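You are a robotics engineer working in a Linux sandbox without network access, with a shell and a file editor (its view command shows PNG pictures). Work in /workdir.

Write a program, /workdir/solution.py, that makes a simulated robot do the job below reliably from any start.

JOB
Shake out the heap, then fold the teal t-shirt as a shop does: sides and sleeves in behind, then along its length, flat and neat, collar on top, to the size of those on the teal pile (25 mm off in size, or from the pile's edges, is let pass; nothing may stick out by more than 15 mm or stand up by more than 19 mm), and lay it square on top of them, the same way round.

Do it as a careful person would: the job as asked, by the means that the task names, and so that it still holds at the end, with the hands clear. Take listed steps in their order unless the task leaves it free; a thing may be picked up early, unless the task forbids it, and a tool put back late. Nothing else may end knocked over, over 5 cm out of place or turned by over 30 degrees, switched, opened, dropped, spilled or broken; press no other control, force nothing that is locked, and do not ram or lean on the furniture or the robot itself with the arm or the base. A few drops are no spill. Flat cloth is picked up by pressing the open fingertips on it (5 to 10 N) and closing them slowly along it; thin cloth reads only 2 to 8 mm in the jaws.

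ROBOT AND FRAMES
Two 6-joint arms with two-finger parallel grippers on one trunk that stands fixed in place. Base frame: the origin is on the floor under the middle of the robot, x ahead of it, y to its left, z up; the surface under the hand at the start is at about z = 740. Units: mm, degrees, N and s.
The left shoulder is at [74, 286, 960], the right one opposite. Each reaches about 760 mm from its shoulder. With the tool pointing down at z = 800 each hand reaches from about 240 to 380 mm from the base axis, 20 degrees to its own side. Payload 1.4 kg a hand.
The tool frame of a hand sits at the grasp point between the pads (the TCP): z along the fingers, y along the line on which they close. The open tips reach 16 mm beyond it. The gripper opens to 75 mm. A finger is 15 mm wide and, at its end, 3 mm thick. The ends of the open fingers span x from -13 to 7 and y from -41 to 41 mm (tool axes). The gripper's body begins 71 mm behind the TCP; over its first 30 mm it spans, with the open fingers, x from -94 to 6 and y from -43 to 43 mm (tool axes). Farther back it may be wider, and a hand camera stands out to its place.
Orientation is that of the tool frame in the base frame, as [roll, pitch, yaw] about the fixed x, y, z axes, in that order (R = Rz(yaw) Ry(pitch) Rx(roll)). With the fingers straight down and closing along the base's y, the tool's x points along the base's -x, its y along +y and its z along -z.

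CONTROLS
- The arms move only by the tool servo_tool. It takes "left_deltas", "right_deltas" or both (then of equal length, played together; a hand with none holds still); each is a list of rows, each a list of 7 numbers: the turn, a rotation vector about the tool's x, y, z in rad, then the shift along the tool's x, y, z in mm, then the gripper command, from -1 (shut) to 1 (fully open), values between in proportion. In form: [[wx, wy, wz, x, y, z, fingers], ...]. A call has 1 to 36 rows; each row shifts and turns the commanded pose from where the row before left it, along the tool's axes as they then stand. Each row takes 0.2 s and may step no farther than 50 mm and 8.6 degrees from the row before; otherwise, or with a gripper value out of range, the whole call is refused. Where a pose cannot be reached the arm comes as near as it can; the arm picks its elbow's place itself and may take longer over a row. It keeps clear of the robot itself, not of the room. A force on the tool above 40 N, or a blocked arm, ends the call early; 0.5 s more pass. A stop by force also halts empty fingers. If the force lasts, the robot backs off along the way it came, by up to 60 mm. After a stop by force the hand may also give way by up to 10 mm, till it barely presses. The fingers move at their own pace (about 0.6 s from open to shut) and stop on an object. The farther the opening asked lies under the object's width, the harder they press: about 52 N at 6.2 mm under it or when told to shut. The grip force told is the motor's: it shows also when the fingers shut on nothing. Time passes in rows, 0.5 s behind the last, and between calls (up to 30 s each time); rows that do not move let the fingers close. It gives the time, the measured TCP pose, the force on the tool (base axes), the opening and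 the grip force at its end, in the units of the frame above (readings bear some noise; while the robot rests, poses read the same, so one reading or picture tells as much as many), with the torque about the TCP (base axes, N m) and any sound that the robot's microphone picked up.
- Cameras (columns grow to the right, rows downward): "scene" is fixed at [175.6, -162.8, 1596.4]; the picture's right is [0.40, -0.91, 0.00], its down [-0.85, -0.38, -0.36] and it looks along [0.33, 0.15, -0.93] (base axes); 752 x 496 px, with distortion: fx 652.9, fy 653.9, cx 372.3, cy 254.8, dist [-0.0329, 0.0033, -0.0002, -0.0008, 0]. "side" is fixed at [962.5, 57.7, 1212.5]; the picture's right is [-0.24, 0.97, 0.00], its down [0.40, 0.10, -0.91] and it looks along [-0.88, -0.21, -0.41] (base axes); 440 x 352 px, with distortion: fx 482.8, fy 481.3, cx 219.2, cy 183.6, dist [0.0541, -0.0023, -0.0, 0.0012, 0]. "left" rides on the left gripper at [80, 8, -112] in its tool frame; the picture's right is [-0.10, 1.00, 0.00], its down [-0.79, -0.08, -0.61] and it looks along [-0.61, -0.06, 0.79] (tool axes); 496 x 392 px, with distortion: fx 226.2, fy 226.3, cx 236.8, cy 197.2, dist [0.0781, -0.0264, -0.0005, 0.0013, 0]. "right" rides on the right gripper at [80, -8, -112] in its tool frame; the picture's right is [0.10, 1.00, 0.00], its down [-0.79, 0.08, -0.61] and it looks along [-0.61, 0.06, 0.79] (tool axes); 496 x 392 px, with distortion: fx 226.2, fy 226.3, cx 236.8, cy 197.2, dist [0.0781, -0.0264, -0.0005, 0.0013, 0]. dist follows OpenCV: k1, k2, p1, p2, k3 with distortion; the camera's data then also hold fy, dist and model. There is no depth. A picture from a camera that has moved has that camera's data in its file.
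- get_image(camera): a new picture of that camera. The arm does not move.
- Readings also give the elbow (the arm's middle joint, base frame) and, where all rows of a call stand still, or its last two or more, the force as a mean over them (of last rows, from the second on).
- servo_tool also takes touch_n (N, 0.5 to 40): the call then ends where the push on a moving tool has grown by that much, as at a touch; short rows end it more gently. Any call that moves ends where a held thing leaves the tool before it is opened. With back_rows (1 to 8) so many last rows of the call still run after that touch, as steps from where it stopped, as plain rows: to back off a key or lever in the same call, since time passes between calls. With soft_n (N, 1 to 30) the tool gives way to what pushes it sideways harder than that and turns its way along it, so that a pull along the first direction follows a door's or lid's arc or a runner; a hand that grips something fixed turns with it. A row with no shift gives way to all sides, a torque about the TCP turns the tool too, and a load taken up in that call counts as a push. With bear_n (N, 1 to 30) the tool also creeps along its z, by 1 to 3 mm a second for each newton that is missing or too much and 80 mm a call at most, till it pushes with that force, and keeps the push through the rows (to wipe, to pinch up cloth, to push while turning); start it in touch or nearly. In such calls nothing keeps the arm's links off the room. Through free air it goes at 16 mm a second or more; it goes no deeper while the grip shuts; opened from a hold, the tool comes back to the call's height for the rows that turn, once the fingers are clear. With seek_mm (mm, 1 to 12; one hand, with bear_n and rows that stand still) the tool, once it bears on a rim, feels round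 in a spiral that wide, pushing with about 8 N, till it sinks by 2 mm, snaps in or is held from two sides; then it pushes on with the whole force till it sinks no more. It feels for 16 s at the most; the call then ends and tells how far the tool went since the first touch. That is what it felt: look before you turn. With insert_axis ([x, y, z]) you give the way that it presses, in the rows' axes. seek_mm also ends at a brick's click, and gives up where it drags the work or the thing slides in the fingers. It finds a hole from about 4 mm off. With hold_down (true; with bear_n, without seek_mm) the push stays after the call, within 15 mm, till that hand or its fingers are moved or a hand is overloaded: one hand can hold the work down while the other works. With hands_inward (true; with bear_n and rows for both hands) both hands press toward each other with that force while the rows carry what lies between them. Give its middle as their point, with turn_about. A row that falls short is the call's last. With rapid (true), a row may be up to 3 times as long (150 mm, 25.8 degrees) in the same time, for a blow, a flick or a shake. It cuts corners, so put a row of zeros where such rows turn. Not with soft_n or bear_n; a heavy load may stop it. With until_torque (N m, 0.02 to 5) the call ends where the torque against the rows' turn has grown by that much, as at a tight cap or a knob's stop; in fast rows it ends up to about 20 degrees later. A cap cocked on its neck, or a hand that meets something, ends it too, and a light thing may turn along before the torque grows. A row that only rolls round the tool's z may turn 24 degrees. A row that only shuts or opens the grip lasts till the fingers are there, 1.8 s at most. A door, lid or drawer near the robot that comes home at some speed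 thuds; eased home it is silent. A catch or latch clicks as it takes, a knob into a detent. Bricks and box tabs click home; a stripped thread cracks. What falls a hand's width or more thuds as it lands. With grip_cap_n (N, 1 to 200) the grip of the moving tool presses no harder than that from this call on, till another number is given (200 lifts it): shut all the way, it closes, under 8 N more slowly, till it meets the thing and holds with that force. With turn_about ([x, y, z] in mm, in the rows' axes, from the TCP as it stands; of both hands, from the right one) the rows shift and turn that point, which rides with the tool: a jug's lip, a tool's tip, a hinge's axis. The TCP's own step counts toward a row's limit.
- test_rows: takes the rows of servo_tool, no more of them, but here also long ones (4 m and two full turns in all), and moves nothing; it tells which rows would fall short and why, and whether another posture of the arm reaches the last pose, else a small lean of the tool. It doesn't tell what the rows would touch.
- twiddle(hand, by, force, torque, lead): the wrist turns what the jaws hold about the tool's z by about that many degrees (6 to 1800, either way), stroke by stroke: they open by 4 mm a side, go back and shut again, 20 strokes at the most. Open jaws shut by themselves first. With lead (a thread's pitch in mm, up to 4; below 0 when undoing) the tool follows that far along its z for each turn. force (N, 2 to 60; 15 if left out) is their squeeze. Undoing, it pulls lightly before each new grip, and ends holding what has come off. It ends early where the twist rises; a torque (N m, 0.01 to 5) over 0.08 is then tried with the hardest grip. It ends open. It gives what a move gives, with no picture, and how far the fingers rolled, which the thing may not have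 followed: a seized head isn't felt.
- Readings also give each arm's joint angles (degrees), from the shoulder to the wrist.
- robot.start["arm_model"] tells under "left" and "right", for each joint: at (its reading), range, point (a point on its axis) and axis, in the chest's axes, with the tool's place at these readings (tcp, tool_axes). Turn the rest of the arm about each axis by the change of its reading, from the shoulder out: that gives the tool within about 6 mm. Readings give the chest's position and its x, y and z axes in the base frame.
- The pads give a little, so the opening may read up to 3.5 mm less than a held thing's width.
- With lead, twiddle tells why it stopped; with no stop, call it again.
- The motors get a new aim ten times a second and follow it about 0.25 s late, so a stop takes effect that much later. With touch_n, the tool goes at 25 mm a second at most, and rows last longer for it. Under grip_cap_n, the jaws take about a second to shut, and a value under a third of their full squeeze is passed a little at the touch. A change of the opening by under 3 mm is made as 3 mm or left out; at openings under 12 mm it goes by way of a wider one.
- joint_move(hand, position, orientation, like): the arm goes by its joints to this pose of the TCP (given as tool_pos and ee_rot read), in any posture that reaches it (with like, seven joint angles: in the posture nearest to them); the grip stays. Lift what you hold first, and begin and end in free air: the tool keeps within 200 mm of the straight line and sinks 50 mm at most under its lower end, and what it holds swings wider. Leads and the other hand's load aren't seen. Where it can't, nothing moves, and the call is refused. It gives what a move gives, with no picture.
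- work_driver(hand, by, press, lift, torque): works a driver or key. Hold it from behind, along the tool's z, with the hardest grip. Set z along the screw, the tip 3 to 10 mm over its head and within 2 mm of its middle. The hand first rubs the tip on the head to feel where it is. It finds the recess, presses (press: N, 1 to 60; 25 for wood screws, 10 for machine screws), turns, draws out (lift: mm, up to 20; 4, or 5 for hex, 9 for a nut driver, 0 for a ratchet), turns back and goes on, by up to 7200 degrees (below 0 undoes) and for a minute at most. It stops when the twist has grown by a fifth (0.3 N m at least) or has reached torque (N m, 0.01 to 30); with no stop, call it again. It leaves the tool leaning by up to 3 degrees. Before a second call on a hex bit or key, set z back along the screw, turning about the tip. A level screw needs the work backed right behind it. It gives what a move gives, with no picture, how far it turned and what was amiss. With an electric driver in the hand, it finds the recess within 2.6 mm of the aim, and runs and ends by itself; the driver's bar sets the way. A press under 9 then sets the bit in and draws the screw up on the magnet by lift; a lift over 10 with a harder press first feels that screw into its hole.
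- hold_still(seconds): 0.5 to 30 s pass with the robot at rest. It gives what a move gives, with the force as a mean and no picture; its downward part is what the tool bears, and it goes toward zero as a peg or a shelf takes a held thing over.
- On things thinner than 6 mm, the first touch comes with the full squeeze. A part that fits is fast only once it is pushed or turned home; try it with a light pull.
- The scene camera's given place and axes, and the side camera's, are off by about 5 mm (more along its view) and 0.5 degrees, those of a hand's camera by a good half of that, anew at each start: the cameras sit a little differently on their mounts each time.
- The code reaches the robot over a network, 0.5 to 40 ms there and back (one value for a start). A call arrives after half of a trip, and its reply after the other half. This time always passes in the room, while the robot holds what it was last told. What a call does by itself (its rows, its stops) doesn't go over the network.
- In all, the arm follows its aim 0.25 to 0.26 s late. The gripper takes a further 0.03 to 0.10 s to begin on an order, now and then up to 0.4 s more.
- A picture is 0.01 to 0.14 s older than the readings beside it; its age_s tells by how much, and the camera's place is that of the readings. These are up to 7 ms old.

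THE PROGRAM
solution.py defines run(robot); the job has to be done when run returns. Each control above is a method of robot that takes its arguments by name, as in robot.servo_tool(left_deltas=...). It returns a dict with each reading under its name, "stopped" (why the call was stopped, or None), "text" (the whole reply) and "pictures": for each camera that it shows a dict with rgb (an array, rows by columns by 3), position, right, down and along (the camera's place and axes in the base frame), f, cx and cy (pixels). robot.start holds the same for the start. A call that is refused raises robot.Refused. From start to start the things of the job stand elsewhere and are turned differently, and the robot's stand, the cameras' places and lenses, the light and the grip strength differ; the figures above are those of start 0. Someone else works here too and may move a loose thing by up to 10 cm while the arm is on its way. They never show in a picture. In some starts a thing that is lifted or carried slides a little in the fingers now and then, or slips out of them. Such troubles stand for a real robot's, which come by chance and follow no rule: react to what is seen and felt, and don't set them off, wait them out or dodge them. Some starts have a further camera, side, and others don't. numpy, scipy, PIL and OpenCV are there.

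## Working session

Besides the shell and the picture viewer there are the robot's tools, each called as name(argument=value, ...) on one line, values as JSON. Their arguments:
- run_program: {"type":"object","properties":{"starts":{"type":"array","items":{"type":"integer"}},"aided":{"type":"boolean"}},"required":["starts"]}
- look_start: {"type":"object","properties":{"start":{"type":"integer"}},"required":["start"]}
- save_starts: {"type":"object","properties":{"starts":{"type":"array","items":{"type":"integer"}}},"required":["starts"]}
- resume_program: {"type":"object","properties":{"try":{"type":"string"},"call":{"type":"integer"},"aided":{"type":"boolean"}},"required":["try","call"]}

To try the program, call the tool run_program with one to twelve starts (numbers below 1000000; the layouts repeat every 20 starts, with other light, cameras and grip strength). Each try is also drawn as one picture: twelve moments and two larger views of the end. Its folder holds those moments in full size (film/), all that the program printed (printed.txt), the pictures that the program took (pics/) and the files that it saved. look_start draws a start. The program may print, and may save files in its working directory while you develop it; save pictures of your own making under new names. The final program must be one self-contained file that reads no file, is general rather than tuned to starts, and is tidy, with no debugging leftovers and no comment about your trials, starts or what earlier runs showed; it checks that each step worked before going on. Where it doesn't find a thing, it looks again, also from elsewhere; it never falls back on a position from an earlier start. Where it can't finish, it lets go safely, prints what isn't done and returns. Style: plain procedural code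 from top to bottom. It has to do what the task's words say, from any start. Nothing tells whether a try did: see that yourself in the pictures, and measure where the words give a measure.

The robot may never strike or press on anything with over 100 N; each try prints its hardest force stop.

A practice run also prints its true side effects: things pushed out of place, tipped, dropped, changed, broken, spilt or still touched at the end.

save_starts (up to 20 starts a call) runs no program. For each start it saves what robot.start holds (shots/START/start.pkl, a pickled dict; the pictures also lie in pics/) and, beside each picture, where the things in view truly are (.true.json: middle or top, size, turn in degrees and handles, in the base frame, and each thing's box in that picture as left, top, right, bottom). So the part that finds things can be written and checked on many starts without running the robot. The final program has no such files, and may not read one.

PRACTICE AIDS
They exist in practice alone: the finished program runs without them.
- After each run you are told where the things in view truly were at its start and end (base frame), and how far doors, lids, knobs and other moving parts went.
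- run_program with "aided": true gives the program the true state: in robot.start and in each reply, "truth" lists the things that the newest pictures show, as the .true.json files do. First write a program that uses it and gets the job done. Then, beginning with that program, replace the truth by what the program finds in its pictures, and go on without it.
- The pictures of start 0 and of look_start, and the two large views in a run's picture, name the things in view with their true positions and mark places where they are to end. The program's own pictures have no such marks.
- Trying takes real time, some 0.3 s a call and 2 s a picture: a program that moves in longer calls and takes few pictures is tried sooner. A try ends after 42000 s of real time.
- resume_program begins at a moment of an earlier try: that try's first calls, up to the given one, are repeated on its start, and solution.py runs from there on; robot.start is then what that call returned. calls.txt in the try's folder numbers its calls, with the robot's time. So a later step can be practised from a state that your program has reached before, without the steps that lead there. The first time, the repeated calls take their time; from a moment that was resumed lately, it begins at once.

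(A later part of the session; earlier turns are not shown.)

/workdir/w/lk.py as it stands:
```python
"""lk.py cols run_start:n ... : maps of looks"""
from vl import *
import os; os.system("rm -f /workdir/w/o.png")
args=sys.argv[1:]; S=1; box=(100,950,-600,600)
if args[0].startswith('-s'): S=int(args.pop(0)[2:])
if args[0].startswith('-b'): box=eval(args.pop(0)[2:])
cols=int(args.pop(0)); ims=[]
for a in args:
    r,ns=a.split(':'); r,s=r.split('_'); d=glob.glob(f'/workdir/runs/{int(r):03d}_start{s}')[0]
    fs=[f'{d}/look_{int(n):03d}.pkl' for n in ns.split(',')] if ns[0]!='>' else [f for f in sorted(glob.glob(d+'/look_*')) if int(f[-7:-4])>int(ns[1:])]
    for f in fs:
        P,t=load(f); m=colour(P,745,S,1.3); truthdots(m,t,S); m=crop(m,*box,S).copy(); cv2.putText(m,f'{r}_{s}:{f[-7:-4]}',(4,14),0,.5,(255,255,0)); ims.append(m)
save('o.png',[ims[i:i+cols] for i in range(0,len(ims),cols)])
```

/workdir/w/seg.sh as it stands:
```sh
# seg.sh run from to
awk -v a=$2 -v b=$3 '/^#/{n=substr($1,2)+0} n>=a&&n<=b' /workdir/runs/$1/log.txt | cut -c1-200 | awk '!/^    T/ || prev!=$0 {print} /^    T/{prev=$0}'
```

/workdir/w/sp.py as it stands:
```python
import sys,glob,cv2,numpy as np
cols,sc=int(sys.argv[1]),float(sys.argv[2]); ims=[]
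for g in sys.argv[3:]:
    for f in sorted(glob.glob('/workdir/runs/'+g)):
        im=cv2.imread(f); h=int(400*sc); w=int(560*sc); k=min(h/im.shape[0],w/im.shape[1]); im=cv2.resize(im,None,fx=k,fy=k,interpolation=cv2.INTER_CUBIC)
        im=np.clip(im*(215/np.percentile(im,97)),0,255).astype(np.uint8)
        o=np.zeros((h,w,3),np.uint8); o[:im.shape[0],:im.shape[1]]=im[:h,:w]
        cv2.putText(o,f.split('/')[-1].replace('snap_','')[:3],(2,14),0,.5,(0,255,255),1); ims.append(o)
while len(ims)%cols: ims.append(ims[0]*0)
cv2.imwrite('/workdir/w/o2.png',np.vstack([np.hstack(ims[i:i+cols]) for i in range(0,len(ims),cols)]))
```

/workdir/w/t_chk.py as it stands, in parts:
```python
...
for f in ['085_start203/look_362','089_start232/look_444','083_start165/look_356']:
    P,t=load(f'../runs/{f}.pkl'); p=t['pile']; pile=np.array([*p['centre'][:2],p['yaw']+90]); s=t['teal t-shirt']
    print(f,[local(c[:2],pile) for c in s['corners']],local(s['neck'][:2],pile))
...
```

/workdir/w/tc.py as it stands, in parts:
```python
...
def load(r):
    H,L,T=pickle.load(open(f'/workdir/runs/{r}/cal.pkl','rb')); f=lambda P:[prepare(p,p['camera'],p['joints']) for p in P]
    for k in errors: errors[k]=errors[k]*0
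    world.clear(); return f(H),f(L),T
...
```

View /workdir/w/o2.png

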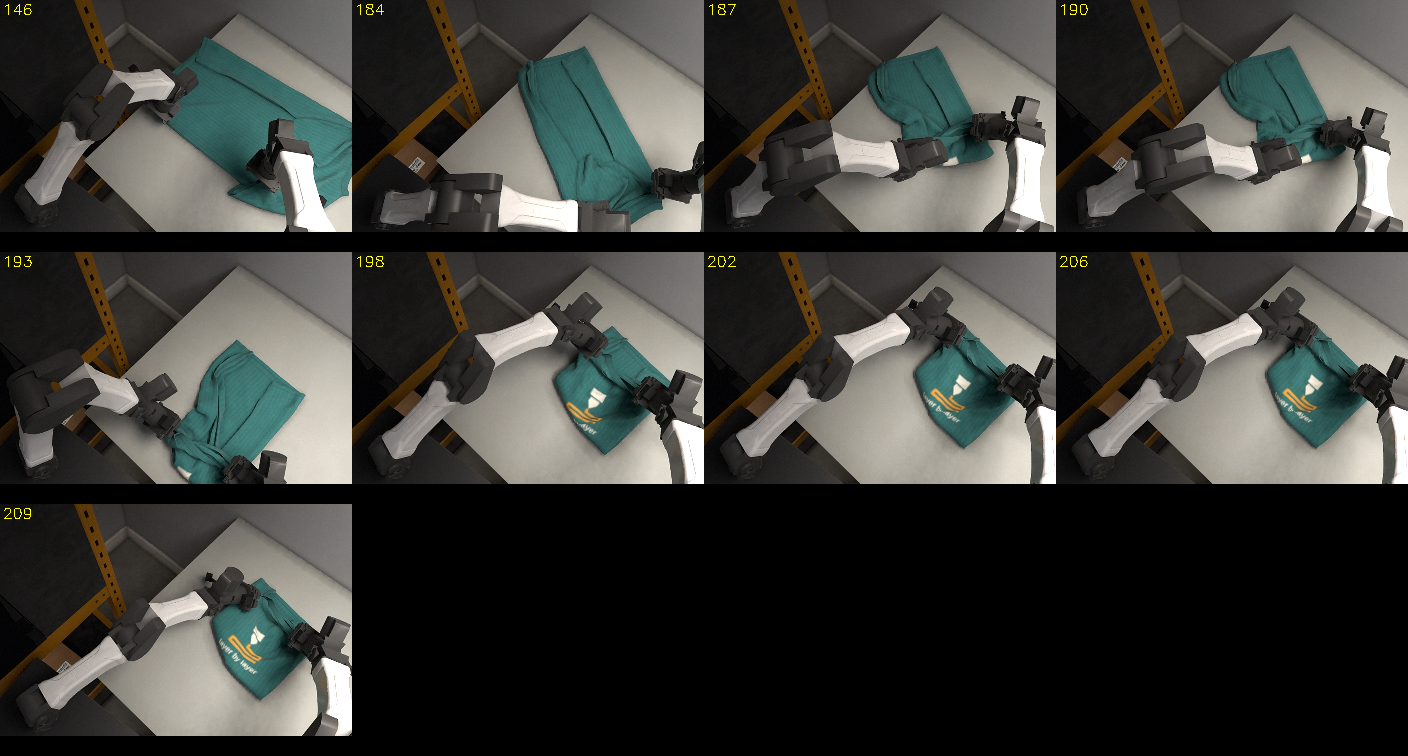

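```bash
cd /workdir/w && python3 sp.py 3 1.1 '090_start249/snap_1[89]*side.png' '090_start249/snap_201_side.png'
```

```text
(no output)
```

View /workdir/w/o2.png

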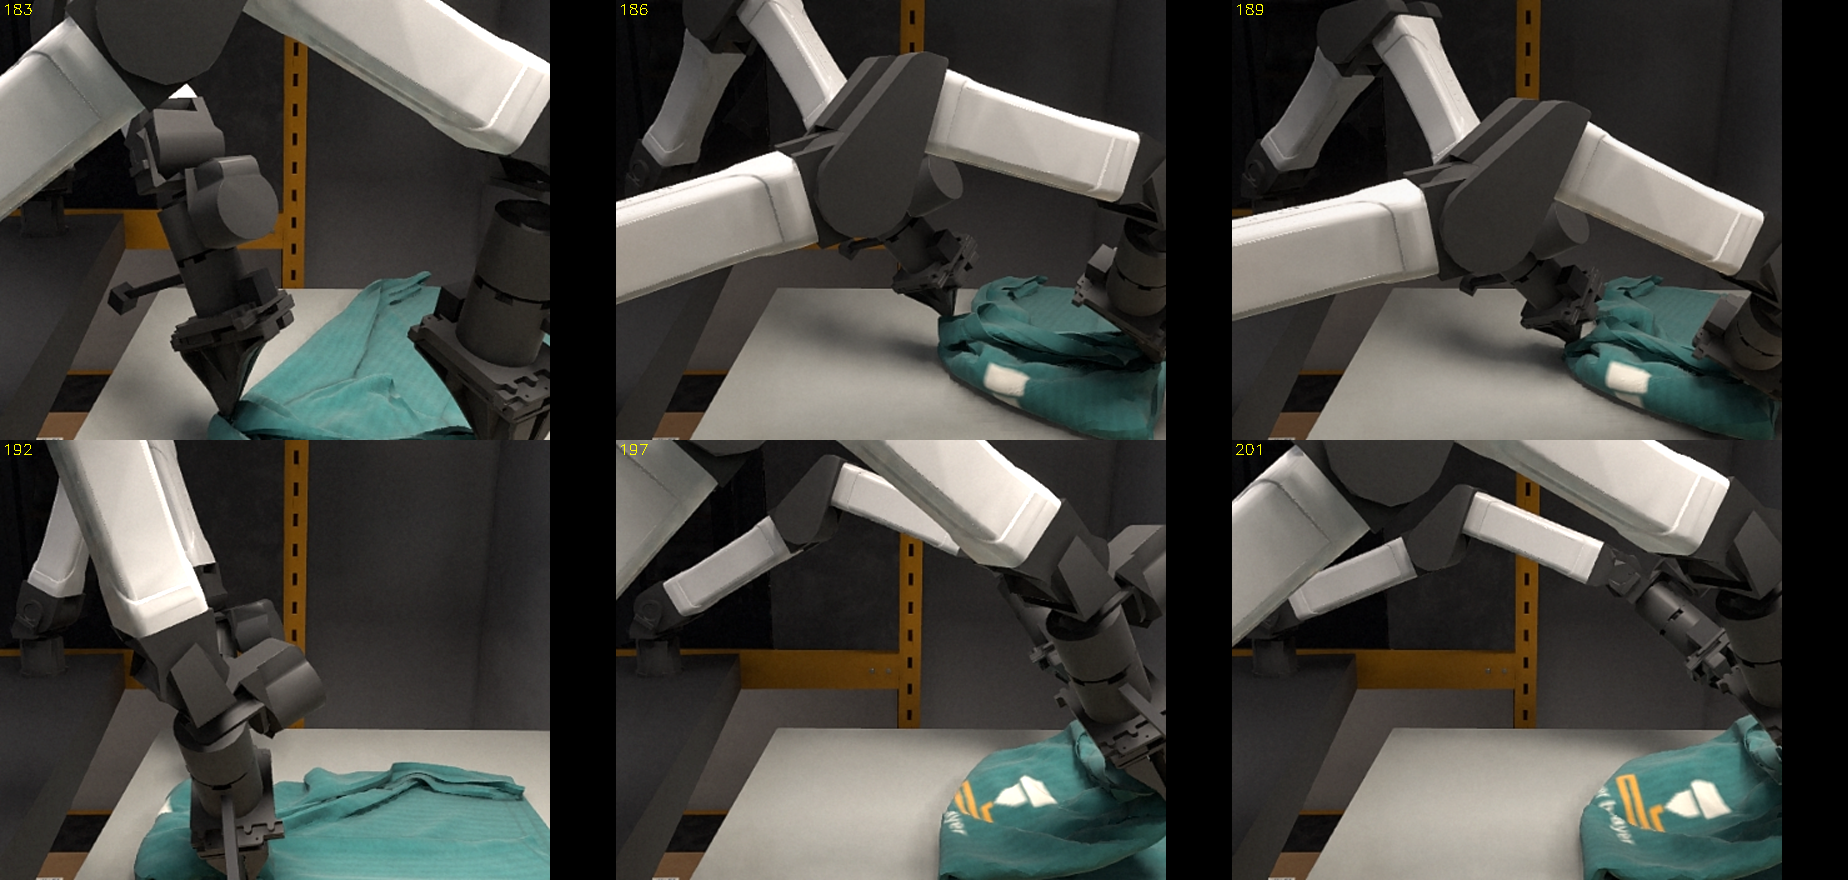

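```bash
cd /workdir/w && python3 lk.py -s2 -b250,900,-420,420 2 '90_249:159,176' '90_251:162,179'; sh seg.sh 090_start251 140 215 | cut -c1-220
```

```text
#140 1r 182.4s 0  |l 334,262,1111 e0,0,-0 F2,-1,2 w0.0 |r 337,-300,1111 e-0,-0,-0 F1,-0,1 w0.0
LOOK 140
    T [[497, 295, 742], [728, 249, 746], [632, -294, 749], [334, -197, 742]] neck [667, -369, 742] open 0.72 top 783.0
inspect [713.2 286.5  -3.1] 1.0 [736.6 280.   -5.5] 0.9111111111111111
print 0.0
fold [(128.0, -100), (121.0, -500)] slack [6.9 2.6] [713.2 286.5  -3.4]
#141 5r 184.6s 6R  |l 485,279,826 e1,-0,4 F0,-0,2 w41.4 |r 330,-195,825 e3,1,3 F1,-1,1 w41.4
#142 5r 185.5s 2  |l 486,280,776 e3,0,5 F-2,0,2 w41.4 |r 330,-195,773 e3,0,3 F-1,-0,1 w41.4
#143 23r 186.8s 4  |l 487,281,755 e11,1,16 F0,-2,9 w41.0 |r 331,-195,755 e8,1,11 F-0,2,11 w41.4
#144 17r 187.6s 1  |l 487,281,754 e12,1,17 F0,-1,9 w41.0 |r 331,-195,756 e7,1,10 F-1,1,9 w41.4
#145 29r 188.7s 1  |l 497,280,755 e22,-0,18 F2,-0,6 w2.2 |r 340,-193,756 e16,3,10 F1,0,8 w2.2
strip [682.2 291.1  -4.4] [682.2 291.1  -4.4]
#146 23r 189.6s 2  |l 499,282,763 e0,0,3 F-3,-0,0 w2.2 |r 343,-195,764 e2,-0,3 F-3,-1,1 w1.8
    T [[500, 297, 748], [726, 249, 746], [631, -293, 750], [346, -198, 748]] neck [665, -369, 742] open 0.72 top 783.0
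#147 64r 192.6s 12  |r 458,-164,814 e-1,1,2 F-4,-2,0 w1.8
    T [[500, 297, 748], [726, 249, 746], [631, -293, 750], [460, -165, 798]] neck [665, -369, 742] open 0.69 top 811.0
#150 89r 196.2s 14  |l 587,275,776 e3,-1,4 F-8,-0,2 w2.2 |r 661,-220,785 e-1,4,5 F0,1,0 w1.8
    T [[588, 290, 760], [726, 249, 746], [631, -294, 749], [669, -221, 770]] neck [666, -371, 742] open 0.56 top 783.0
#151 21r 197.1s 1  |l 586,275,776 e3,-1,5 F-4,0,0 w41.0 |r 661,-220,785 e-1,4,5 F-1,0,0 w40.7
#152 25r 199.9s 10  |l 626,276,957 e1,-1,4 F-6,1,-3 w41.0 |r 682,-226,957 e-1,-2,-2 F-7,-3,-1 w40.7
#153 3r 202.0s 8R  |l 337,260,1113 e3,-2,2 F3,0,2 w41.0 |r 340,-299,1112 e3,1,1 F2,1,2 w40.7
MARK fold_second_side 153 00:35:18
    T [[587, 290, 751], [726, 249, 746], [631, -294, 749], [681, -202, 764]] neck [666, -371, 742] open 0.57 top 783.0
    board [426.0, -592.0, 744.0] -5.0 [ 424.1 -593.2   -5.3]
#154 4r 204.3s 9R  |l 468,169,1036 e-3,-0,2 F1,-0,1 w0.0 |r 351,-117,1102 e-0,-2,3 F1,1,2 w0.0
#157 6r 207.9s 15R  |l 370,89,1200 e0,-1,-4 F0,1,-2 w0.0 |r 444,-521,1088 e-1,-1,0 F-1,1,-1 w0.0
#160 4r 210.2s 8R  |l 336,261,1112 e2,-0,1 F2,-0,3 w0.0 |r 335,-301,1110 e-2,-1,-1 F2,0,2 w0.0
#161 1r 210.9s 0  |l 334,262,1110 e0,0,-1 F1,-1,1 w0.0 |r 335,-301,1110 e-2,-1,-1 F0,1,1 w0.0
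#162 1r 211.6s 0  |l 334,262,1110 e0,0,-1 F1,-1,2 w0.0 |r 335,-301,1110 e-2,-1,-1 F-0,-0,0 w0.0
LOOK 162
widths [301.5, 289.0, 289.5]
swing [788.7 251.2 -43.4] 0
#163 3r 213.4s 5R  |r 553,-202,849 e4,-1,9 F2,0,1 w29.9
#164 2r 214.3s 2  |r 552,-202,798 e2,-1,10 F1,0,0 w29.9
#165 19r 215.4s 3  |r 553,-201,762 e4,-0,15 F1,-0,6 w29.9
#166 74r 218.0s 10  |r 390,-39,763 e22,0,16 F1,-2,6 w29.9
#167 18r 218.7s 1  |r 372,-33,764 e27,7,17 F4,-0,7 w29.9
#168 21r 219.7s 2  |r 372,-34,767 e0,-1,3 F-3,-0,0 w29.9
#169 18r 221.2s 5  |r 372,-35,936 e-0,-2,-8 F0,0,-1 w29.9
#170 3r 222.7s 5R  |r 342,-298,1114 e5,2,2 F2,0,2 w29.9
MARK swing_round 170 00:38:16
    T [[665, 343, 751], [768, 235, 746], [393, -159, 749], [482, -109, 764]] neck [380, -242, 742] open 0.57 top 784.0
    board [426.0, -592.0, 744.0] -5.0 [ 424.1 -593.2   -5.3]
#171 4r 225.1s 9R  |l 469,167,1035 e-2,-2,2 F-3,-1,-2 w0.0 |r 350,-115,1103 e-1,-0,4 F-0,-1,0 w0.0
#174 6r 228.7s 15R  |l 372,89,1201 e2,-1,-4 F0,1,-2 w0.0 |r 441,-519,1089 e-3,1,2 F-3,1,-2 w0.0
#177 4r 230.9s 8R  |l 335,261,1111 e1,-0,-0 F-1,-1,-1 w0.0 |r 336,-302,1110 e-1,-2,-1 F0,-1,0 w0.0
#178 1r 231.6s 0  |l 335,262,1111 e1,0,-0 F1,-2,2 w0.0 |r 336,-301,1110 e-1,-1,-1 F1,0,1 w0.0
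#179 1r 232.3s 0  |l 335,262,1111 e1,0,-0 F1,-0,2 w0.0 |r 336,-302,1110 e-1,-2,-1 F-0,-1,-0 w0.0
LOOK 179
end [765.  284.8 -36.5] 0.5647058823529412
lane 121.5 {'left': -625.0, 'right': -653.0} [739.5 302.6 -33.5] [744.3 298.5 -32.6]
#180 4r 234.6s 7R  |l 292,-145,830 e-1,-6,5 F-1,-1,1 w44.6 |r 487,-311,828 e3,-4,4 F-1,-1,0 w45.4
#181 9r 235.5s 2  |l 291,-143,780 e-1,-4,7 F0,-1,2 w44.6 |r 488,-311,778 e4,-4,7 F-1,-0,1 w45.4
#182 36r 236.8s 4  |l 300,-149,764 e10,-19,27 F-1,-2,10 w44.6 |r 488,-307,757 e11,-4,17 F1,-2,9 w45.4
#183 171r 242.3s 1  |l 304,-147,764 e15,-18,27 F-0,0,8 w2.2 |r 498,-304,758 e22,-1,18 F-0,-0,6 w4.7
#184 30r 243.9s 5R  |l 334,-109,803 e1,-3,-3 F2,-3,-1 w2.2 |r 539,-246,808 e-1,-1,3 F-6,-0,-0 w2.9
    T [[667, 344, 751], [768, 235, 746], [429, -130, 772], [486, -113, 763]] neck [435, -193, 780] open 0.51 top 821.0
#187 56r 246.8s 10  |l 472,80,806 e-0,-5,3 F-3,2,0 w2.2 |r 676,-61,810 e-2,-4,3 F-6,0,1 w2.9
    T [[667, 344, 751], [768, 235, 746], [519, -31, 760], [523, -67, 757]] neck [579, 2, 809] open 0.4 top 821.0
#190 43r 248.4s 4  |l 484,80,761 e12,-4,22 F-2,1,7 w2.2 |r 686,-52,765 e8,5,22 F-8,-3,5 w2.9
    T [[667, 344, 751], [768, 235, 746], [525, -29, 760], [530, -64, 757]] neck [593, 14, 781] open 0.39 top 791.0
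#193 144r 253.3s 21  |l 336,113,768 e22,-24,21 F-2,-1,8 w2.2 |r 341,-130,763 e38,13,18 F2,-1,6 w2.9
    T [[654, 116, 751], [629, -30, 746], [260, 9, 760], [236, -16, 757]] neck [333, -18, 782] open 0.39 top 787.0
#196 28r 254.3s 2  |l 337,110,772 e1,-3,4 F-2,0,2 w2.2 |r 347,-130,767 e5,0,4 F-2,-1,2 w2.9
    T [[655, 116, 751], [629, -30, 746], [261, 10, 760], [236, -14, 757]] neck [336, -16, 783] open 0.39 top 787.0
PEEK 197
follow [659.   12.1 -90. ] [669.5  24.9 -86.9] 1.0
stroke {'left': -105.43201287979815, 'right': 132.39929008751685} -320.0 [621.1 106.1 -32.6] [669.5  24.9 -87.9]
#198 116r 258.0s 14  |l 614,133,861 e-4,-4,1 F-4,1,-0 w2.2 |r 622,-113,860 e-4,5,1 F-5,-0,0 w2.9
    T [[661, 115, 750], [632, -31, 746], [553, 32, 755], [509, 23, 752]] neck [598, 2, 846] open 0.28 top 869.0
PEEK 201
    T [[661, 115, 750], [632, -31, 746], [553, 32, 755], [509, 23, 752]] neck [599, 2, 848] open 0.28 top 869.0
overlap -40 75.0 9.268141337612743
#202 41r 259.2s 2  |l 661,137,875 e-4,-2,0 F-7,0,-0 w2.2 |r 647,-115,877 e-4,2,2 F-5,-2,-0 w2.9
    T [[665, 114, 750], [636, -32, 745], [597, 29, 750], [556, 32, 752]] neck [640, 5, 868] open 0.27 top 885.0
PEEK 205
overlap -4.0 97.0 7.76494540439435
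#206 31r 260.2s 1  |l 673,136,875 e-5,-4,-0 F-8,0,-0 w2.2 |r 644,-115,871 e-2,2,-3 F2,0,-0 w2.9
overlap 0.0 {'left': 19.86596624058027, 'right': -19.86596624058027}
#209 40r 261.6s 4  |l 704,135,784 e-4,-2,3 F-0,0,-0 w2.2 |r 671,-110,784 e-4,3,3 F-6,-1,1 w2.9
    T [[667, 114, 746], [636, -33, 745], [598, 29, 750], [563, 34, 752]] neck [678, 7, 786] open 0.29 top 795.0
PEEK 212
overlap (100.0, 0.10675796126732075)
#213 29r 262.7s 1  |l 706,136,785 e-2,-2,4 F-1,0,1 w41.0 |r 674,-109,786 e-2,3,5 F-3,-1,0 w40.7
#214 44r 264.4s 5  |l 710,138,960 e2,-1,6 F-4,1,-0 w41.0 |r 675,-110,957 e-0,2,3 F-8,-2,-2 w40.7
#215 19r 266.7s 9R  |l 338,259,1110 e3,-2,-1 F2,0,2 w41.0 |r 342,-299,1111 e5,1,0 F3,1,2 w40.7
MARK fold_length 215 00:53:11
    T [[667, 113, 747], [636, -34, 745], [598, 29, 749], [562, 34, 752]] neck [722, -2, 752] open 0.3 top 804.0
    board [426.0, -592.0, 744.0] -5.0 [ 424.1 -593.2   -5.3]
```

View /workdir/w/o.png

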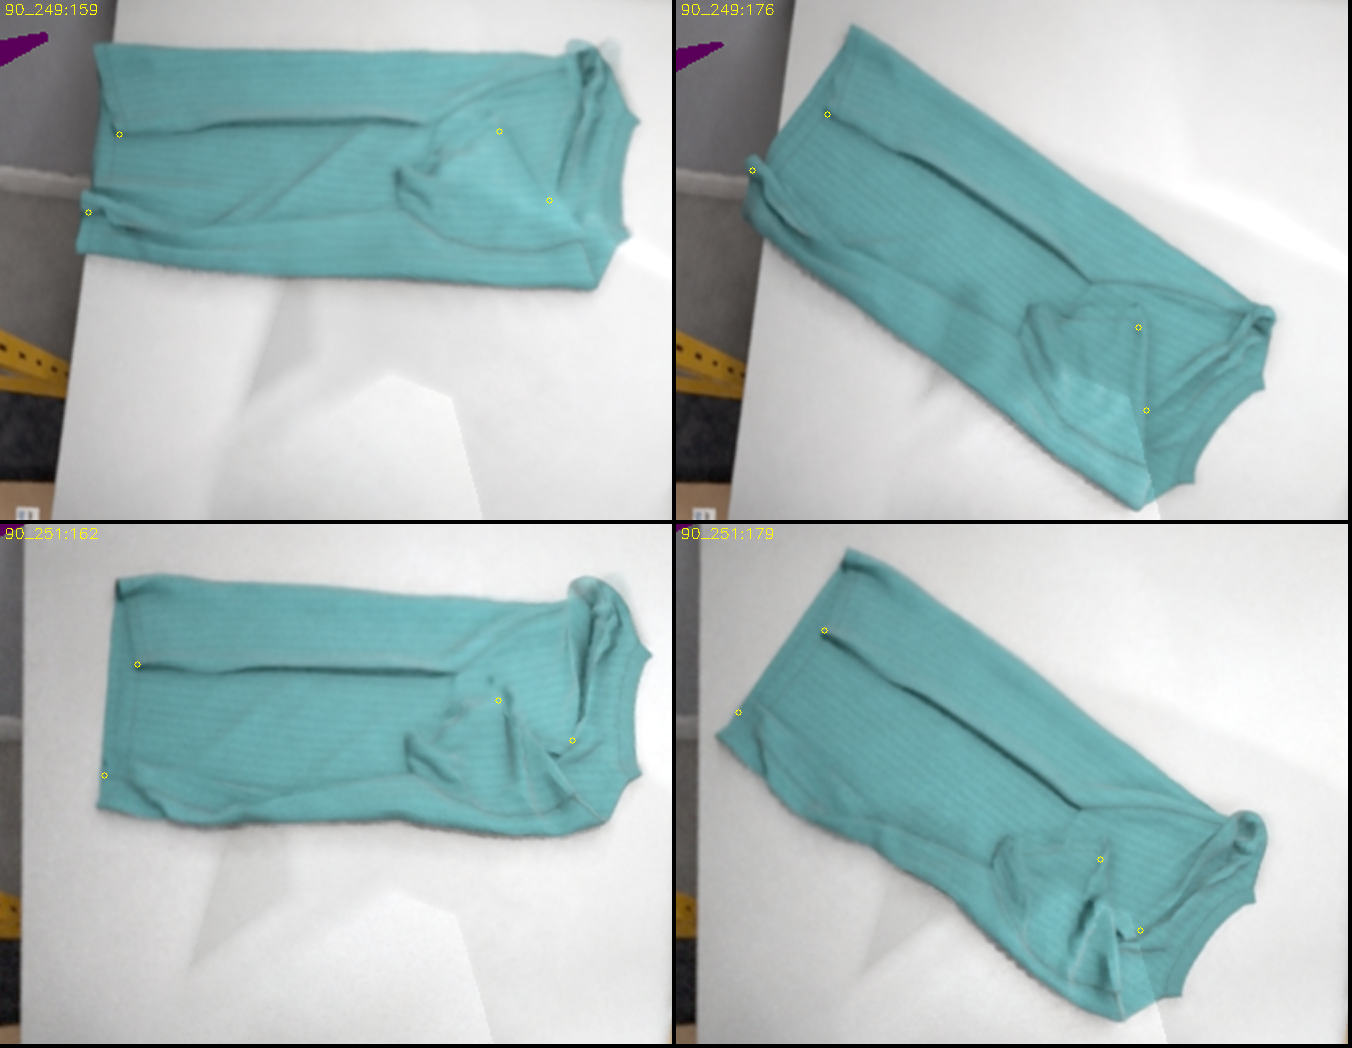

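```bash
cd /workdir/runs && for d in 07[3-9]_* 08* 09*; do echo "== $d"; grep -E "^shoulders|^side |^fold \[|^widths|^overlap|^packet|^[a-z_]+: |^JUDGE|^follow" $d/log.txt | grep -v "{'left" | cut -c1-250 | awk '/^shoulders|^side |^overlap/{printf "%s %.0f %.0f %.1f | ", $1,$2,$3,$4; next} {print}'; done 2>/dev/null | cut -c1-290
```

```text
== 073_start32
shoulders 439 0 0.0 | == 073_start81
shoulders 415 0 0.0 | == 074_start86
shoulders 414 0 0.0 | side 569 0 0.0 | == 074_start97
shoulders 406 0 0.0 | side 545 0 0.0 | == 075_start86
shoulders 399 0 0.0 | side 584 0 0.0 | == 075_start97
shoulders 416 0 0.0 | side 570 0 0.0 | == 076_start102
side 704 0 0.0 | == 076_start115
== 077_start124
shoulders 396 0 0.0 | == 077_start130
shoulders 387 0 0.0 | side 597 0 0.0 | fold [(162.0, -100), (131.0, -500)] slack [-13.5 -10.4] [670.4 280.7   2.6]
widths [263.0, 260.0, 277.0]
packet [326.  126.2  -0.3] (364.3627028694615, 282.5) [315.5 369.9] -3.8140748342903543
packet [337.9  11.5  -0.8] (365.76607854542743, 284.0) [311.1 370.8] -3.8140748342903543
packet [604.   34.6  -5.4] (362.9193696625095, 273.5) [313.7 367.1] -3.052882514792428
== 078_start130
== 079_start133
take_shoulders: the fingers did not pick up the cloth
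shoulders 407 0 0.0 | take_one_side: the fingers did not pick up the cloth
== 079_start144
shoulders 410 0 0.0 | side 561 0 0.0 | fold [(148.0, -100), (149.0, -500)] slack [-15.6  -3. ] [703.1 276.8  -2.8]
widths [273.5, 283.0, 291.0]
fold_length: the sides are not folded in neatly
shoulders 366 0 0.0 | side 596 0 0.0 | side 604 0 0.0 | fold [(117.0, -100), (155.0, -500)] slack [-30.6 -10.6] [715.2 251.3  -3.6]
== 080_start148
shoulders 411 0 0.0 | side 612 0 0.0 | fold_sides: the shirt does not lie flat
take_shoulders: stopped in row 17 (right hand): the held thing left the tool; the commanded pose is now the measured one
== 080_start156
shoulders 402 0 0.0 | side 600 0 0.0 | fold [(158.0, -100), (134.0, -500)] slack [-10.8   5.8] [675.3 304.    0.3]
widths [282.5, 285.0, 287.0]
follow [681.   33.7 -90. ] [683.5  39.5 -86.8] 0.9710144927536232
packet [446.5  42.3  -3.4] [335.7 292. ] [282.0, 290.0, 282.0, 272.0]
packet [606.8  35.1  -4.4] [344. 297.] [281.0, 294.0, 283.0, 270.5]
follow [606.8  35.1  -4.4] [607.2  36.3  -4.6] 0.9736842105263158
JUDGE corners [[-147, 138, 24], [-149, -141, 15], [166, -126, 9], [168, 149, 8]] neck [195, -11, -10] middle [6, 4, 12] top 36.0 own [[122, 56, 8], [116, -65, 6], [79, 53, 13], [59, 11, 5]] pile in board [-29.7   4.2] 1.4091557832700499
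put_board_back: an arm fell short of its aim
== 081_start159
shoulders 404 0 0.0 | side 624 0 0.0 | fold_sides: the shirt does not lie flat
take_shoulders: the left hand cannot reach [773. 409. 758.]
== 081_start160
take_shoulders: an arm fell short of its aim
take_shoulders: the left hand cannot reach [ 514. -234.  758.]
== 082_start0
time_s: 9.0
left_tool_pos: [334.8, 262.0, 1110.8]
left_ee_rot: [-179.9, 29.5, 171.8]
left_contact_force: [0.6, -0.1, 0.9]
left_moment: [0.01, 0.07, -0.02]
left_grip_width: 0.0
left_grip_force: 35.9
left_elbow: [36.0, 303.0, 1220.0]
time_s: 9.8
left_tool_pos: [334.8, 262.0, 1110.9]
left_ee_rot: [-179.9, 29.5, 171.8]
left_contact_force: [1.1, 0.3, 1.0]
left_moment: [0.0, 0.04, 0.0]
left_grip_width: 0.0
left_grip_force: 36.3
left_elbow: [36.0, 303.0, 1220.0]
time_s: 19.5
left_tool_pos: [819.0, 297.7, 1051.6]
left_ee_rot: [10.8, 89.7, 10.7]
left_contact_force: [-1.1, 0.0, 0.3]
left_moment: [-0.01, -0.05, 0.0]
left_grip_width: 0.0
left_grip_force: 35.5
left_elbow: [333.0, 299.0, 1035.0]
time_s: 24.2
left_tool_pos: [818.8, 296.0, 1058.5]
left_ee_rot: [4.1, 88.7, 4.1]
left_contact_force: [-1.1, 0.1, 1.4]
left_moment: [0.04, -0.06, 0.04]
left_grip_width: 0.0
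left_grip_force: 36.6
left_elbow: [333.2, 298.0, 1037.0]
time_s: 27.3
left_tool_pos: [330.7, 261.7, 1108.7]
left_ee_rot: [179.9, 29.6, 172.1]
left_contact_force: [-1.1, 0.3, -1.6]
left_moment: [0.01, 0.06, 0.05]
left_grip_width: 0.0
left_grip_force: 35.9
left_elbow: [31.0, 303.9, 1219.0]
time_s: 28.0
left_tool_pos: [330.7, 261.7, 1108.6]
left_ee_rot: [179.9, 29.6, 172.1]
left_contact_force: [-0.7, 0.0, -1.0]
left_moment: [-0.03, 0.04, 0.02]
left_grip_width: 0.0
left_grip_force: 35.8
left_elbow: [31.0, 303.9, 1219.0]
== 082_start3
time_s: 9.5
left_tool_pos: [333.5, 262.4, 1109.1]
left_ee_rot: [-179.9, 29.6, 171.9]
left_contact_force: [-1.3, 0.5, -1.8]
left_moment: [0.03, 0.03, -0.01]
left_grip_width: 0.0
left_grip_force: 41.0
left_elbow: [34.0, 303.9, 1220.0]
time_s: 10.2
left_tool_pos: [333.5, 262.4, 1109.1]
left_ee_rot: [-179.9, 29.6, 171.9]
left_contact_force: [-0.5, 0.7, -1.7]
left_moment: [0.03, 0.05, -0.04]
left_grip_width: 0.0
left_grip_force: 40.7
left_elbow: [34.0, 303.9, 1220.0]
time_s: 19.8
left_tool_pos: [820.0, 300.3, 1051.0]
left_ee_rot: [-2.3, 89.0, -2.3]
left_contact_force: [-0.6, -0.1, -0.3]
left_moment: [-0.03, -0.01, 0.04]
left_grip_width: 0.0
left_grip_force: 40.6
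left_elbow: [332.9, 300.2, 1034.7]
time_s: 24.4
left_tool_pos: [819.6, 299.2, 1056.3]
left_ee_rot: [4.2, 88.6, 4.1]
left_contact_force: [-1.6, 0.0, 1.0]
left_moment: [-0.01, -0.05, -0.07]
left_grip_width: 0.0
left_grip_force: 41.2
left_elbow: [332.8, 300.0, 1035.9]
time_s: 27.5
left_tool_pos: [331.1, 261.8, 1109.9]
left_ee_rot: [179.7, 29.7, 171.9]
left_contact_force: [-1.9, -0.6, -2.4]
left_moment: [0.0, 0.04, 0.03]
left_grip_width: 0.0
left_grip_force: 41.1
left_elbow: [32.0, 304.0, 1218.8]
time_s: 28.3
left_tool_pos: [331.1, 261.8, 1109.8]
left_ee_rot: [179.7, 29.7, 171.9]
left_contact_force: [-0.7, -0.3, -1.1]
left_moment: [0.02, 0.01, 0.03]
left_grip_width: 0.0
left_grip_force: 41.4
left_elbow: [32.0, 304.0, 1218.8]
== 083_start165
shoulders 410 0 0.0 | side 604 0 0.0 | fold [(137.0, -100), (134.0, -500)] slack [-5.  -9.9] [677.  268.2   0.2]
widths [285.5, 281.0, 293.0]
follow [684.7  22.4 -90. ] [689.2  39.3 -88. ] 0.7222222222222222
packet [449.7  20.1   5.9] [367.5 305.5] [287.0, 295.0, 292.0, 276.5]
packet [601.4  13.6  10.4] [377.5 308.4] [282.5, 298.0, 295.0, 277.5]
follow [601.4  13.6  10.4] [601.4  13.2  10.4] 0.8956521739130435
JUDGE corners [[161, 139, 6], [-168, 134, 21], [-172, -146, 28], [183, -160, 12]] neck [204, 1, -17] middle [-5, -4, 11] top 38.0 own [[99, 60, 13], [51, -61, 5], [123, -50, 7], [11, 30, 7]] pile in board [-6.8  4. ] 1.4855683598608795
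== 083_start177
shoulders 425 0 0.0 | side 610 0 0.0 | fold [(172.0, -100), (151.0, -500)] slack [-19.4 -28.9] [663.  301.4   0.7]
widths [272.0, 288.5, 296.0]
follow [682.6  39.1 -90. ] [685.   37.  -90.5] 0.9552238805970149
push_away: an edge of the shirt is not where it should be
== 084_start180
shoulders 414 0 0.0 | side 599 0 0.0 | fold [(146.0, -100), (140.0, -500)] slack [-10.3   0.2] [691.1 251.7  -1.5]
widths [273.0, 277.5, 286.5]
follow [693.8   7.1 -90. ] [700.4  -3.1 -91.7] 0.9594594594594594
overlap -40 63 0.0 | overlap 14 90 0.0 | overlap 0 -0 0.0 | packet [440.    4.4  -0.8] 117.0 -0.02959830866807705 [[-144, -144, -144, -144, -145, -145, -146, -147, -147, -147, -144, -144, -143, -134], [144, 144, 144, 144, 148, 143, 147, 145, 144, 148, 143, 141, 139, 137]]
stack: an edge of the shirt is not where it should be
== 084_start199
shoulders 407 0 0.0 | side 628 0 0.0 | fold [(175.0, -100), (169.0, -500)] slack [-13.1   1.1] [655.1 291.    0. ]
widths [278.0, 282.0, 283.0]
follow [654.1  -3.7 -90. ] [658.3  22.5 -80.3] 0.5068493150684932
overlap -40 73 0.5 | overlap -1 96 -0.3 | overlap 0 -0 0.0 | packet [378.9  -5.9   3.9] 100.0 0.019699812382739258 [[-138, -137, -138, -139, -140, -140, -141, -142, -142, -143, -143, -143, -141, -126], [138, 138, 138, 138, 138, 136, 136, 137, 138, 139, 139, 140, 141, 133]]
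packet [620.7   3.5   3.8] 99.5 0.019274136715995368 [[-143, -144, -146, -147, -146, -144, -142, -140, -139, -140, -140, -138, -138, -126], [142, 144, 144, 144, 143, 143, 143, 144, 144, 144, 143, 142, 142, 132]]
stack: the right hand cannot reach [ 516. -775.  741.]
== 085_start203
shoulders 414 0 0.0 | side 607 0 0.0 | fold [(161.0, -100), (153.0, -500)] slack [ 0.3 12.7] [682.1 296.1  -2.1]
widths [270.5, 279.5, 280.0]
follow [650.7  -7.7 -90. ] [647.8  34.8 -76.1] 0.6486486486486487
overlap -40 58 3.5 | overlap 22 88 -0.6 | overlap 0 0 0.0 | push_away: an edge of the shirt is not where it should be
packet [430.4  -3.8  10.7] 98.0 -0.024312896405919913 [[-144, -145, -145, -145, -146, -146, -146, -145, -142, -140, -137, -132, -131, -130], [129, 143, 143, 141, 140, 140, 145, 144, 140, 139, 137, 135, 131, 127]]
packet [447.1   9.2  -0.9] 97.0 -0.04824826336454219 [[-144, -145, -145, -145, -145, -145, -145, -143, -140, -138, -135, -131, -130, -130], [130, 142, 144, 143, 141, 141, 141, 140, 139, 138, 137, 134, 130, 127]]
packet [626.7  15.7  -3.2] 95.5 -0.10435540069686362 [[-143, -142, -143, -142, -142, -143, -144, -144, -141, -139, -135, -129, -131, -131], [118, 143, 143, 145, 142, 142, 142, 141, 140, 139, 137, 134, 131, 128]]
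follow [626.7  15.7  -3.2] [626.5  15.7  -3.2] 1.0
JUDGE corners [[-146, 152, 33], [-196, -131, 13], [145, -124, 22], [147, 130, 18]] neck [163, 17, 2] middle [-22, 0, 14] top 41.0 own [[90, 13, 12], [46, -62, 6], [68, 47, 30], [30, -17, 13]] pile in board [-6.7  4.2] 0.788938329984967
== 085_start213
take_shoulders: stopped in row 3 (right hand): the force on the tool passed its limit at 46 N (the readings are from after the stop); the commanded pose is now the measured one
shoulders 393 0 0.0 | side 658 0 0.0 | side 649 0 0.0 | fold [(154.0, -100), (153.0, -500)] slack [-30.2  -7.5] [678.3 307.8   1.5]
widths [284.5, 286.0, 280.0]
follow [646.9  10.4 -90. ] [653.   30.3 -86.2] 0.9436619718309859
overlap -40 100 9.1 | overlap -40 102 6.9 | overlap 0 0 0.0 | packet [350.9   7.8   4.1] 104.5 0.05647840531561436 [[-155, -156, -152, -144, -144, -145, -147, -148, -148, -148, -148, -148, -148, -135], [155, 154, 155, 155, 154, 154, 155, 155, 156, 158, 157, 149, 147, 143]]
packet [615.3  35.6   1.6] 103.0 0.08461538461538448 [[-153, -154, -155, -153, -151, -149, -149, -148, -147, -146, -147, -146, -147, -136], [149, 154, 155, 154, 154, 153, 153, 153, 154, 156, 157, 151, 146, 145]]
stack: the board would not slide to its place
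stack: an edge of the shirt is not where it should be
== 086_start203
fold [(161.0, -100), (153.0, -500)] slack [ 0.5 13. ] [682.6 296.2  -2.2]
== 087_start203
fold [(161.0, -100), (153.0, -500)] slack [ 0.5 13. ] [682.5 296.2  -2.2]
== 088_start211
shoulders 411 0 0.0 | side 618 0 0.0 | fold [(163.0, -100), (159.0, -500)] slack [-4.7  6.9] [681.5 300.4  -2.1]
widths [290.0, 288.0, 289.0]
fold_length: the left hand has lost the cloth
== 088_start220
make_room: stopped in row 8 (right hand): the force on the tool passed its limit at 40 N (the readings are from after the stop); the commanded pose is now the measured one
shoulders 429 0 0.0 | side 607 0 0.0 | fold [(145.0, -100), (140.0, -500)] slack [-15.9 -20.4] [701.9 268.9  -1.1]
widths [295.5, 293.5, 306.0]
fold_length: an edge of the shirt is not where it should be
take_shoulders: the left hand cannot reach [ 521. -237.  758.]
== 089_start224
shoulders 426 0 0.0 | side 594 0 0.0 | fold [(146.0, -100), (134.0, -500)] slack [-13.2  -7.9] [695.6 232.9  -1.8]
widths [284.0, 288.5, 294.0]
follow [666.8 -39.8 -90. ] [690.  -48.2 -90. ] 0.9305555555555556
overlap -40 83 2.0 | overlap -16 98 1.9 | overlap 0 -0 0.0 | packet [413.3 -44.2  -2.5] 98.5 -0.011401389308366367 [[-149, -150, -151, -152, -152, -153, -154, -154, -154, -153, -151, -145, -143, -126], [146, 150, 151, 151, 150, 150, 147, 148, 147, 147, 146, 142, 138, 136]]
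packet [620.6 -54.7  -1.3] 93.5 -0.014261405072522371 [[-145, -149, -151, -153, -155, -152, -151, -152, -154, -155, -152, -149, -136, -132], [138, 149, 151, 152, 153, 152, 152, 146, 144, 143, 142, 140, 133, 136]]
follow [620.6 -54.7  -1.3] [619.8 -53.7  -1.5] 1.0
stack: an arm fell short of its aim
stack: row 1 steps farther than a row can; nothing moved
== 089_start232
shoulders 405 0 0.0 | side 666 0 0.0 | fold [(137.0, -100), (141.0, -500)] slack [ 0.6 -3. ] [683.9 307.    1.5]
widths [288.0, 285.0, 288.0]
follow [664.6  27.  -90. ] [676.6   5.5 -95.6] 0.9315068493150684
overlap -40 82 7.8 | overlap -14 96 6.3 | overlap 0 0 0.0 | packet [408.8  19.7  -1.6] 100.5 0.06052631578947371 [[-142, -142, -144, -145, -147, -149, -148, -146, -146, -146, -138, -134, -130, -134], [141, 143, 143, 144, 143, 145, 145, 146, 143, 142, 140, 138, 135, 131]]
packet [621.7   4.4   0.5] 95.0 0.05830206378986912 [[-142, -145, -146, -148, -147, -146, -146, -146, -145, -144, -140, -136, -129, -134], [139, 143, 145, 146, 145, 146, 146, 144, 141, 139, 138, 136, 134, 130]]
follow [621.7   4.4   0.5] [621.8   4.9   0.5] 0.9824561403508771
JUDGE corners [[-180, 70, 16], [-172, -219, -37], [168, -206, -34], [133, 61, 14]] neck [168, -70, 2] middle [-24, -72, 4] top 41.0 own [[90, -4, 6], [36, -131, 8], [90, -55, 15], [-14, -75, 8]] pile in board [-3.1 60.5] -7.671003623416842
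check_pile: the shirt does not lie square on the pile
== 090_start249
shoulders 413 0 0.0 | side 610 0 0.0 | fold [(132.0, -100), (145.0, -500)] slack [ 9.9 31.5] [718.1 310.6  -2.9]
widths [264.5, 282.0, 290.0]
follow [653.8   7.9 -90. ] [690.  -52.  -99.2] 0.6753246753246753
overlap -40 23 8.4 | overlap 9 54 -0.2 | overlap 0 -0 0.0 | push_away: an edge of the shirt is not where it should be
push_away: an edge of the shirt is not where it should be
== 090_start251
shoulders 394 0 0.0 | side 601 0 0.0 | fold [(128.0, -100), (121.0, -500)] slack [6.9 2.6] [713.2 286.5  -3.4]
widths [301.5, 289.0, 289.5]
follow [659.   12.1 -90. ] [669.5  24.9 -86.9] 1.0
overlap -40 75 9.3 | overlap -4 97 7.8 | overlap 0 0 0.0 | packet [382.8   8.5   4.1] 102.0 0.032381959126144236 [[-156, -158, -158, -159, -160, -161, -163, -166, -168, -169, -168, -165, -139, -139], [156, 156, 157, 161, 164, 162, 159, 155, 152, 151, 149, 146, 143, 141]]
push_away: the shirt is not folded neatly to the size of the pile
packet [382.8   8.2   4.2] 102.0 0.03467230443974593 [[-155, -157, -157, -158, -159, -161, -163, -165, -167, -169, -167, -165, -138, -139], [157, 156, 157, 162, 164, 163, 159, 154, 152, 151, 150, 146, 144, 141]]
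push_away: the shirt is not folded neatly to the size of the pile
```

```bash
cd /workdir/runs && ls 090_start251 | grep -v "^snap\|^look" | tr '\n' ' '; ls 090_start251/film | tr '\n' ' '; tail -5 090_start251/calls.txt | cut -c1-300; python3 - <<'E'
import pickle
P,W,E,T=pickle.load(open('/workdir/runs/090_start251/look_224.pkl','rb'))
for k,v in T.items(): print(k,v)
E
```

```text
cal.pkl calls.txt film film.png log.txt pics printed.txt solution.py st 00_0s.png 01_20s.png 02_63s.png 03_80s.png 04_105s.png 05_155s.png 06_193s.png 07_244s.png 08_254s.png 09_259s.png 10_307s.png 11_314s.png 255 308.9 s get_image
256 310.5 s servo_tool
257 311.4 s servo_tool
258 312.7 s servo_tool
259 314.4 s servo_tool
teal t-shirt {'name': 'teal t-shirt', 'centre': [552.0, 17.0, 753.0], 'corners': [[708.0, 157.0, 754.0], [398.0, 160.0, 763.0], [395.0, -141.0, 761.0], [711.0, -117.0, 763.0]], 'top_z': 804.0, 'own_corners': [[667.0, 113.0, 747.0], [636.0, -34.0, 745.0], [598.0, 29.0, 749.0], [562.0, 34.0, 752.0]], 'lies_open': 0.3, 'neck': [722.0, -2.0, 752.0]}
pile {'name': 'folded teal t-shirt', 'centre': [420.0, -585.0, 777.0], 'size': [286.0, 372.0, 20.0], 'yaw': -94.0, 'tilt': 0, 'foot_top_z': [768.0, 787.0]}
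pile2 {'name': 'folded teal t-shirt', 'centre': [426.0, -591.0, 758.0], 'size': [286.0, 372.0, 20.0], 'yaw': -97.0, 'tilt': 0, 'foot_top_z': [748.0, 768.0]}
shirt board {'name': 'shirt board', 'centre': [426.0, -592.0, 744.0], 'size': [320.0, 390.0, 8.0], 'yaw': -95.0, 'tilt': 0, 'foot_top_z': [740.0, 748.0]}
smoked cupboard door {'name': 'smoked cupboard door', 'centre': [-65.0, 483.0, 1228.0], 'handles': [[-224.0, 459.0, 884.0]], 'moves': 'turns', 'axis': [0.0, 0.0, 1.0], 'pivot': [193.0, 478.0, 860.0], 'now': 0.0, 'shut_open': [0.0, 110.0]}
```

```bash
cd /workdir/w && cat lk.py; python3 lk.py -s2 -b250,850,-250,250 4 '90_251:224' '90_249:222' '89_224:230' '89_232:245' ; ls ../runs/08[345]*/look* | tr '\n' ' ' | sed 's/..\/runs\///g;s/\/look_/:/g;s/.pkl//g;s/start//g'
```

```text
"""lk.py cols run_start:n ... : maps of looks"""
from vl import *
import os; os.system("rm -f /workdir/w/o.png")
args=sys.argv[1:]; S=1; box=(100,950,-600,600)
if args[0].startswith('-s'): S=int(args.pop(0)[2:])
if args[0].startswith('-b'): box=eval(args.pop(0)[2:])
cols=int(args.pop(0)); ims=[]
for a in args:
    r,ns=a.split(':'); r,s=r.split('_'); d=glob.glob(f'/workdir/runs/{int(r):03d}_start{s}')[0]
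    fs=[f'{d}/look_{int(n):03d}.pkl' for n in ns.split(',')] if ns[0]!='>' else [f for f in sorted(glob.glob(d+'/look_*')) if int(f[-7:-4])>int(ns[1:])]
    for f in fs:
        P,t=load(f); m=colour(P,745,S,1.3); truthdots(m,t,S); m=crop(m,*box,S).copy(); cv2.putText(m,f'{r}_{s}:{f[-7:-4]}',(4,14),0,.5,(255,255,0)); ims.append(m)
save('o.png',[ims[i:i+cols] for i in range(0,len(ims),cols)])
083_165:011 083_165:036 083_165:043 083_165:056 083_165:078 083_165:102 083_165:124 083_165:140 083_165:155 083_165:174 083_165:198 083_165:240 083_165:252 083_165:264 083_165:276 083_165:283 083_165:343 083_165:356 083_165:368 083_165:380 083_177:011 083_177:036 083_177:043 083_177:056 083_177:078 083_177:102 083_177:125 083_177:142 083_177:157 083_177:175 083_177:198 083_177:211 083_177:225 083_177:233 084_180:011 084_180:036 084_180:043 084_180:057 084_180:078 084_180:104 084_180:126 084_180:142 084_180:157 084_180:176 084_180:180 084_180:184 084_180:191 084_180:201 084_180:243 084_199:011 084_199:036 084_199:048 084_199:055 084_199:068 084_199:090 084_199:114 084_199:139 084_199:156 084_199:171 084_199:190 084_199:194 084_199:198 084_199:205 084_199:215 084_199:257 084_199:272 084_199:290 085_203:011 085_203:036 085_203:043 085_203:056 085_203:077 085_203:101 085_203:123 085_203:140 085_203:155 085_203:174 085_203:178 085_203:182 085_203:189 085_203:199 085_203:212 085_203:227 085_203:269 085_203:281 085_203:293 085_203:305 085_203:312 085_203:362 085_203:374 085_203:386 085_203:398 085_203:410 085_203:424 085_203:436 085_203:448 085_203:460 085_213:011 085_213:036 085_213:048 085_213:060 085_213:072 085_213:079 085_213:092 085_213:113 085_213:134 085_213:152 085_213:166 085_213:186 085_213:210 085_213:234 085_213:257 085_213:274 085_213:289 085_213:307 085_213:311 085_213:315 085_213:322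 085_213:332 085_213:374 085_213:386 085_213:398 085_213:410 085_213:422 085_213:434 085_213:446 085_213:458 085_213:470 085_213:482 085_213:494 085_213:506 085_213:518 085_213:530 085_213:542 085_213:555 
```

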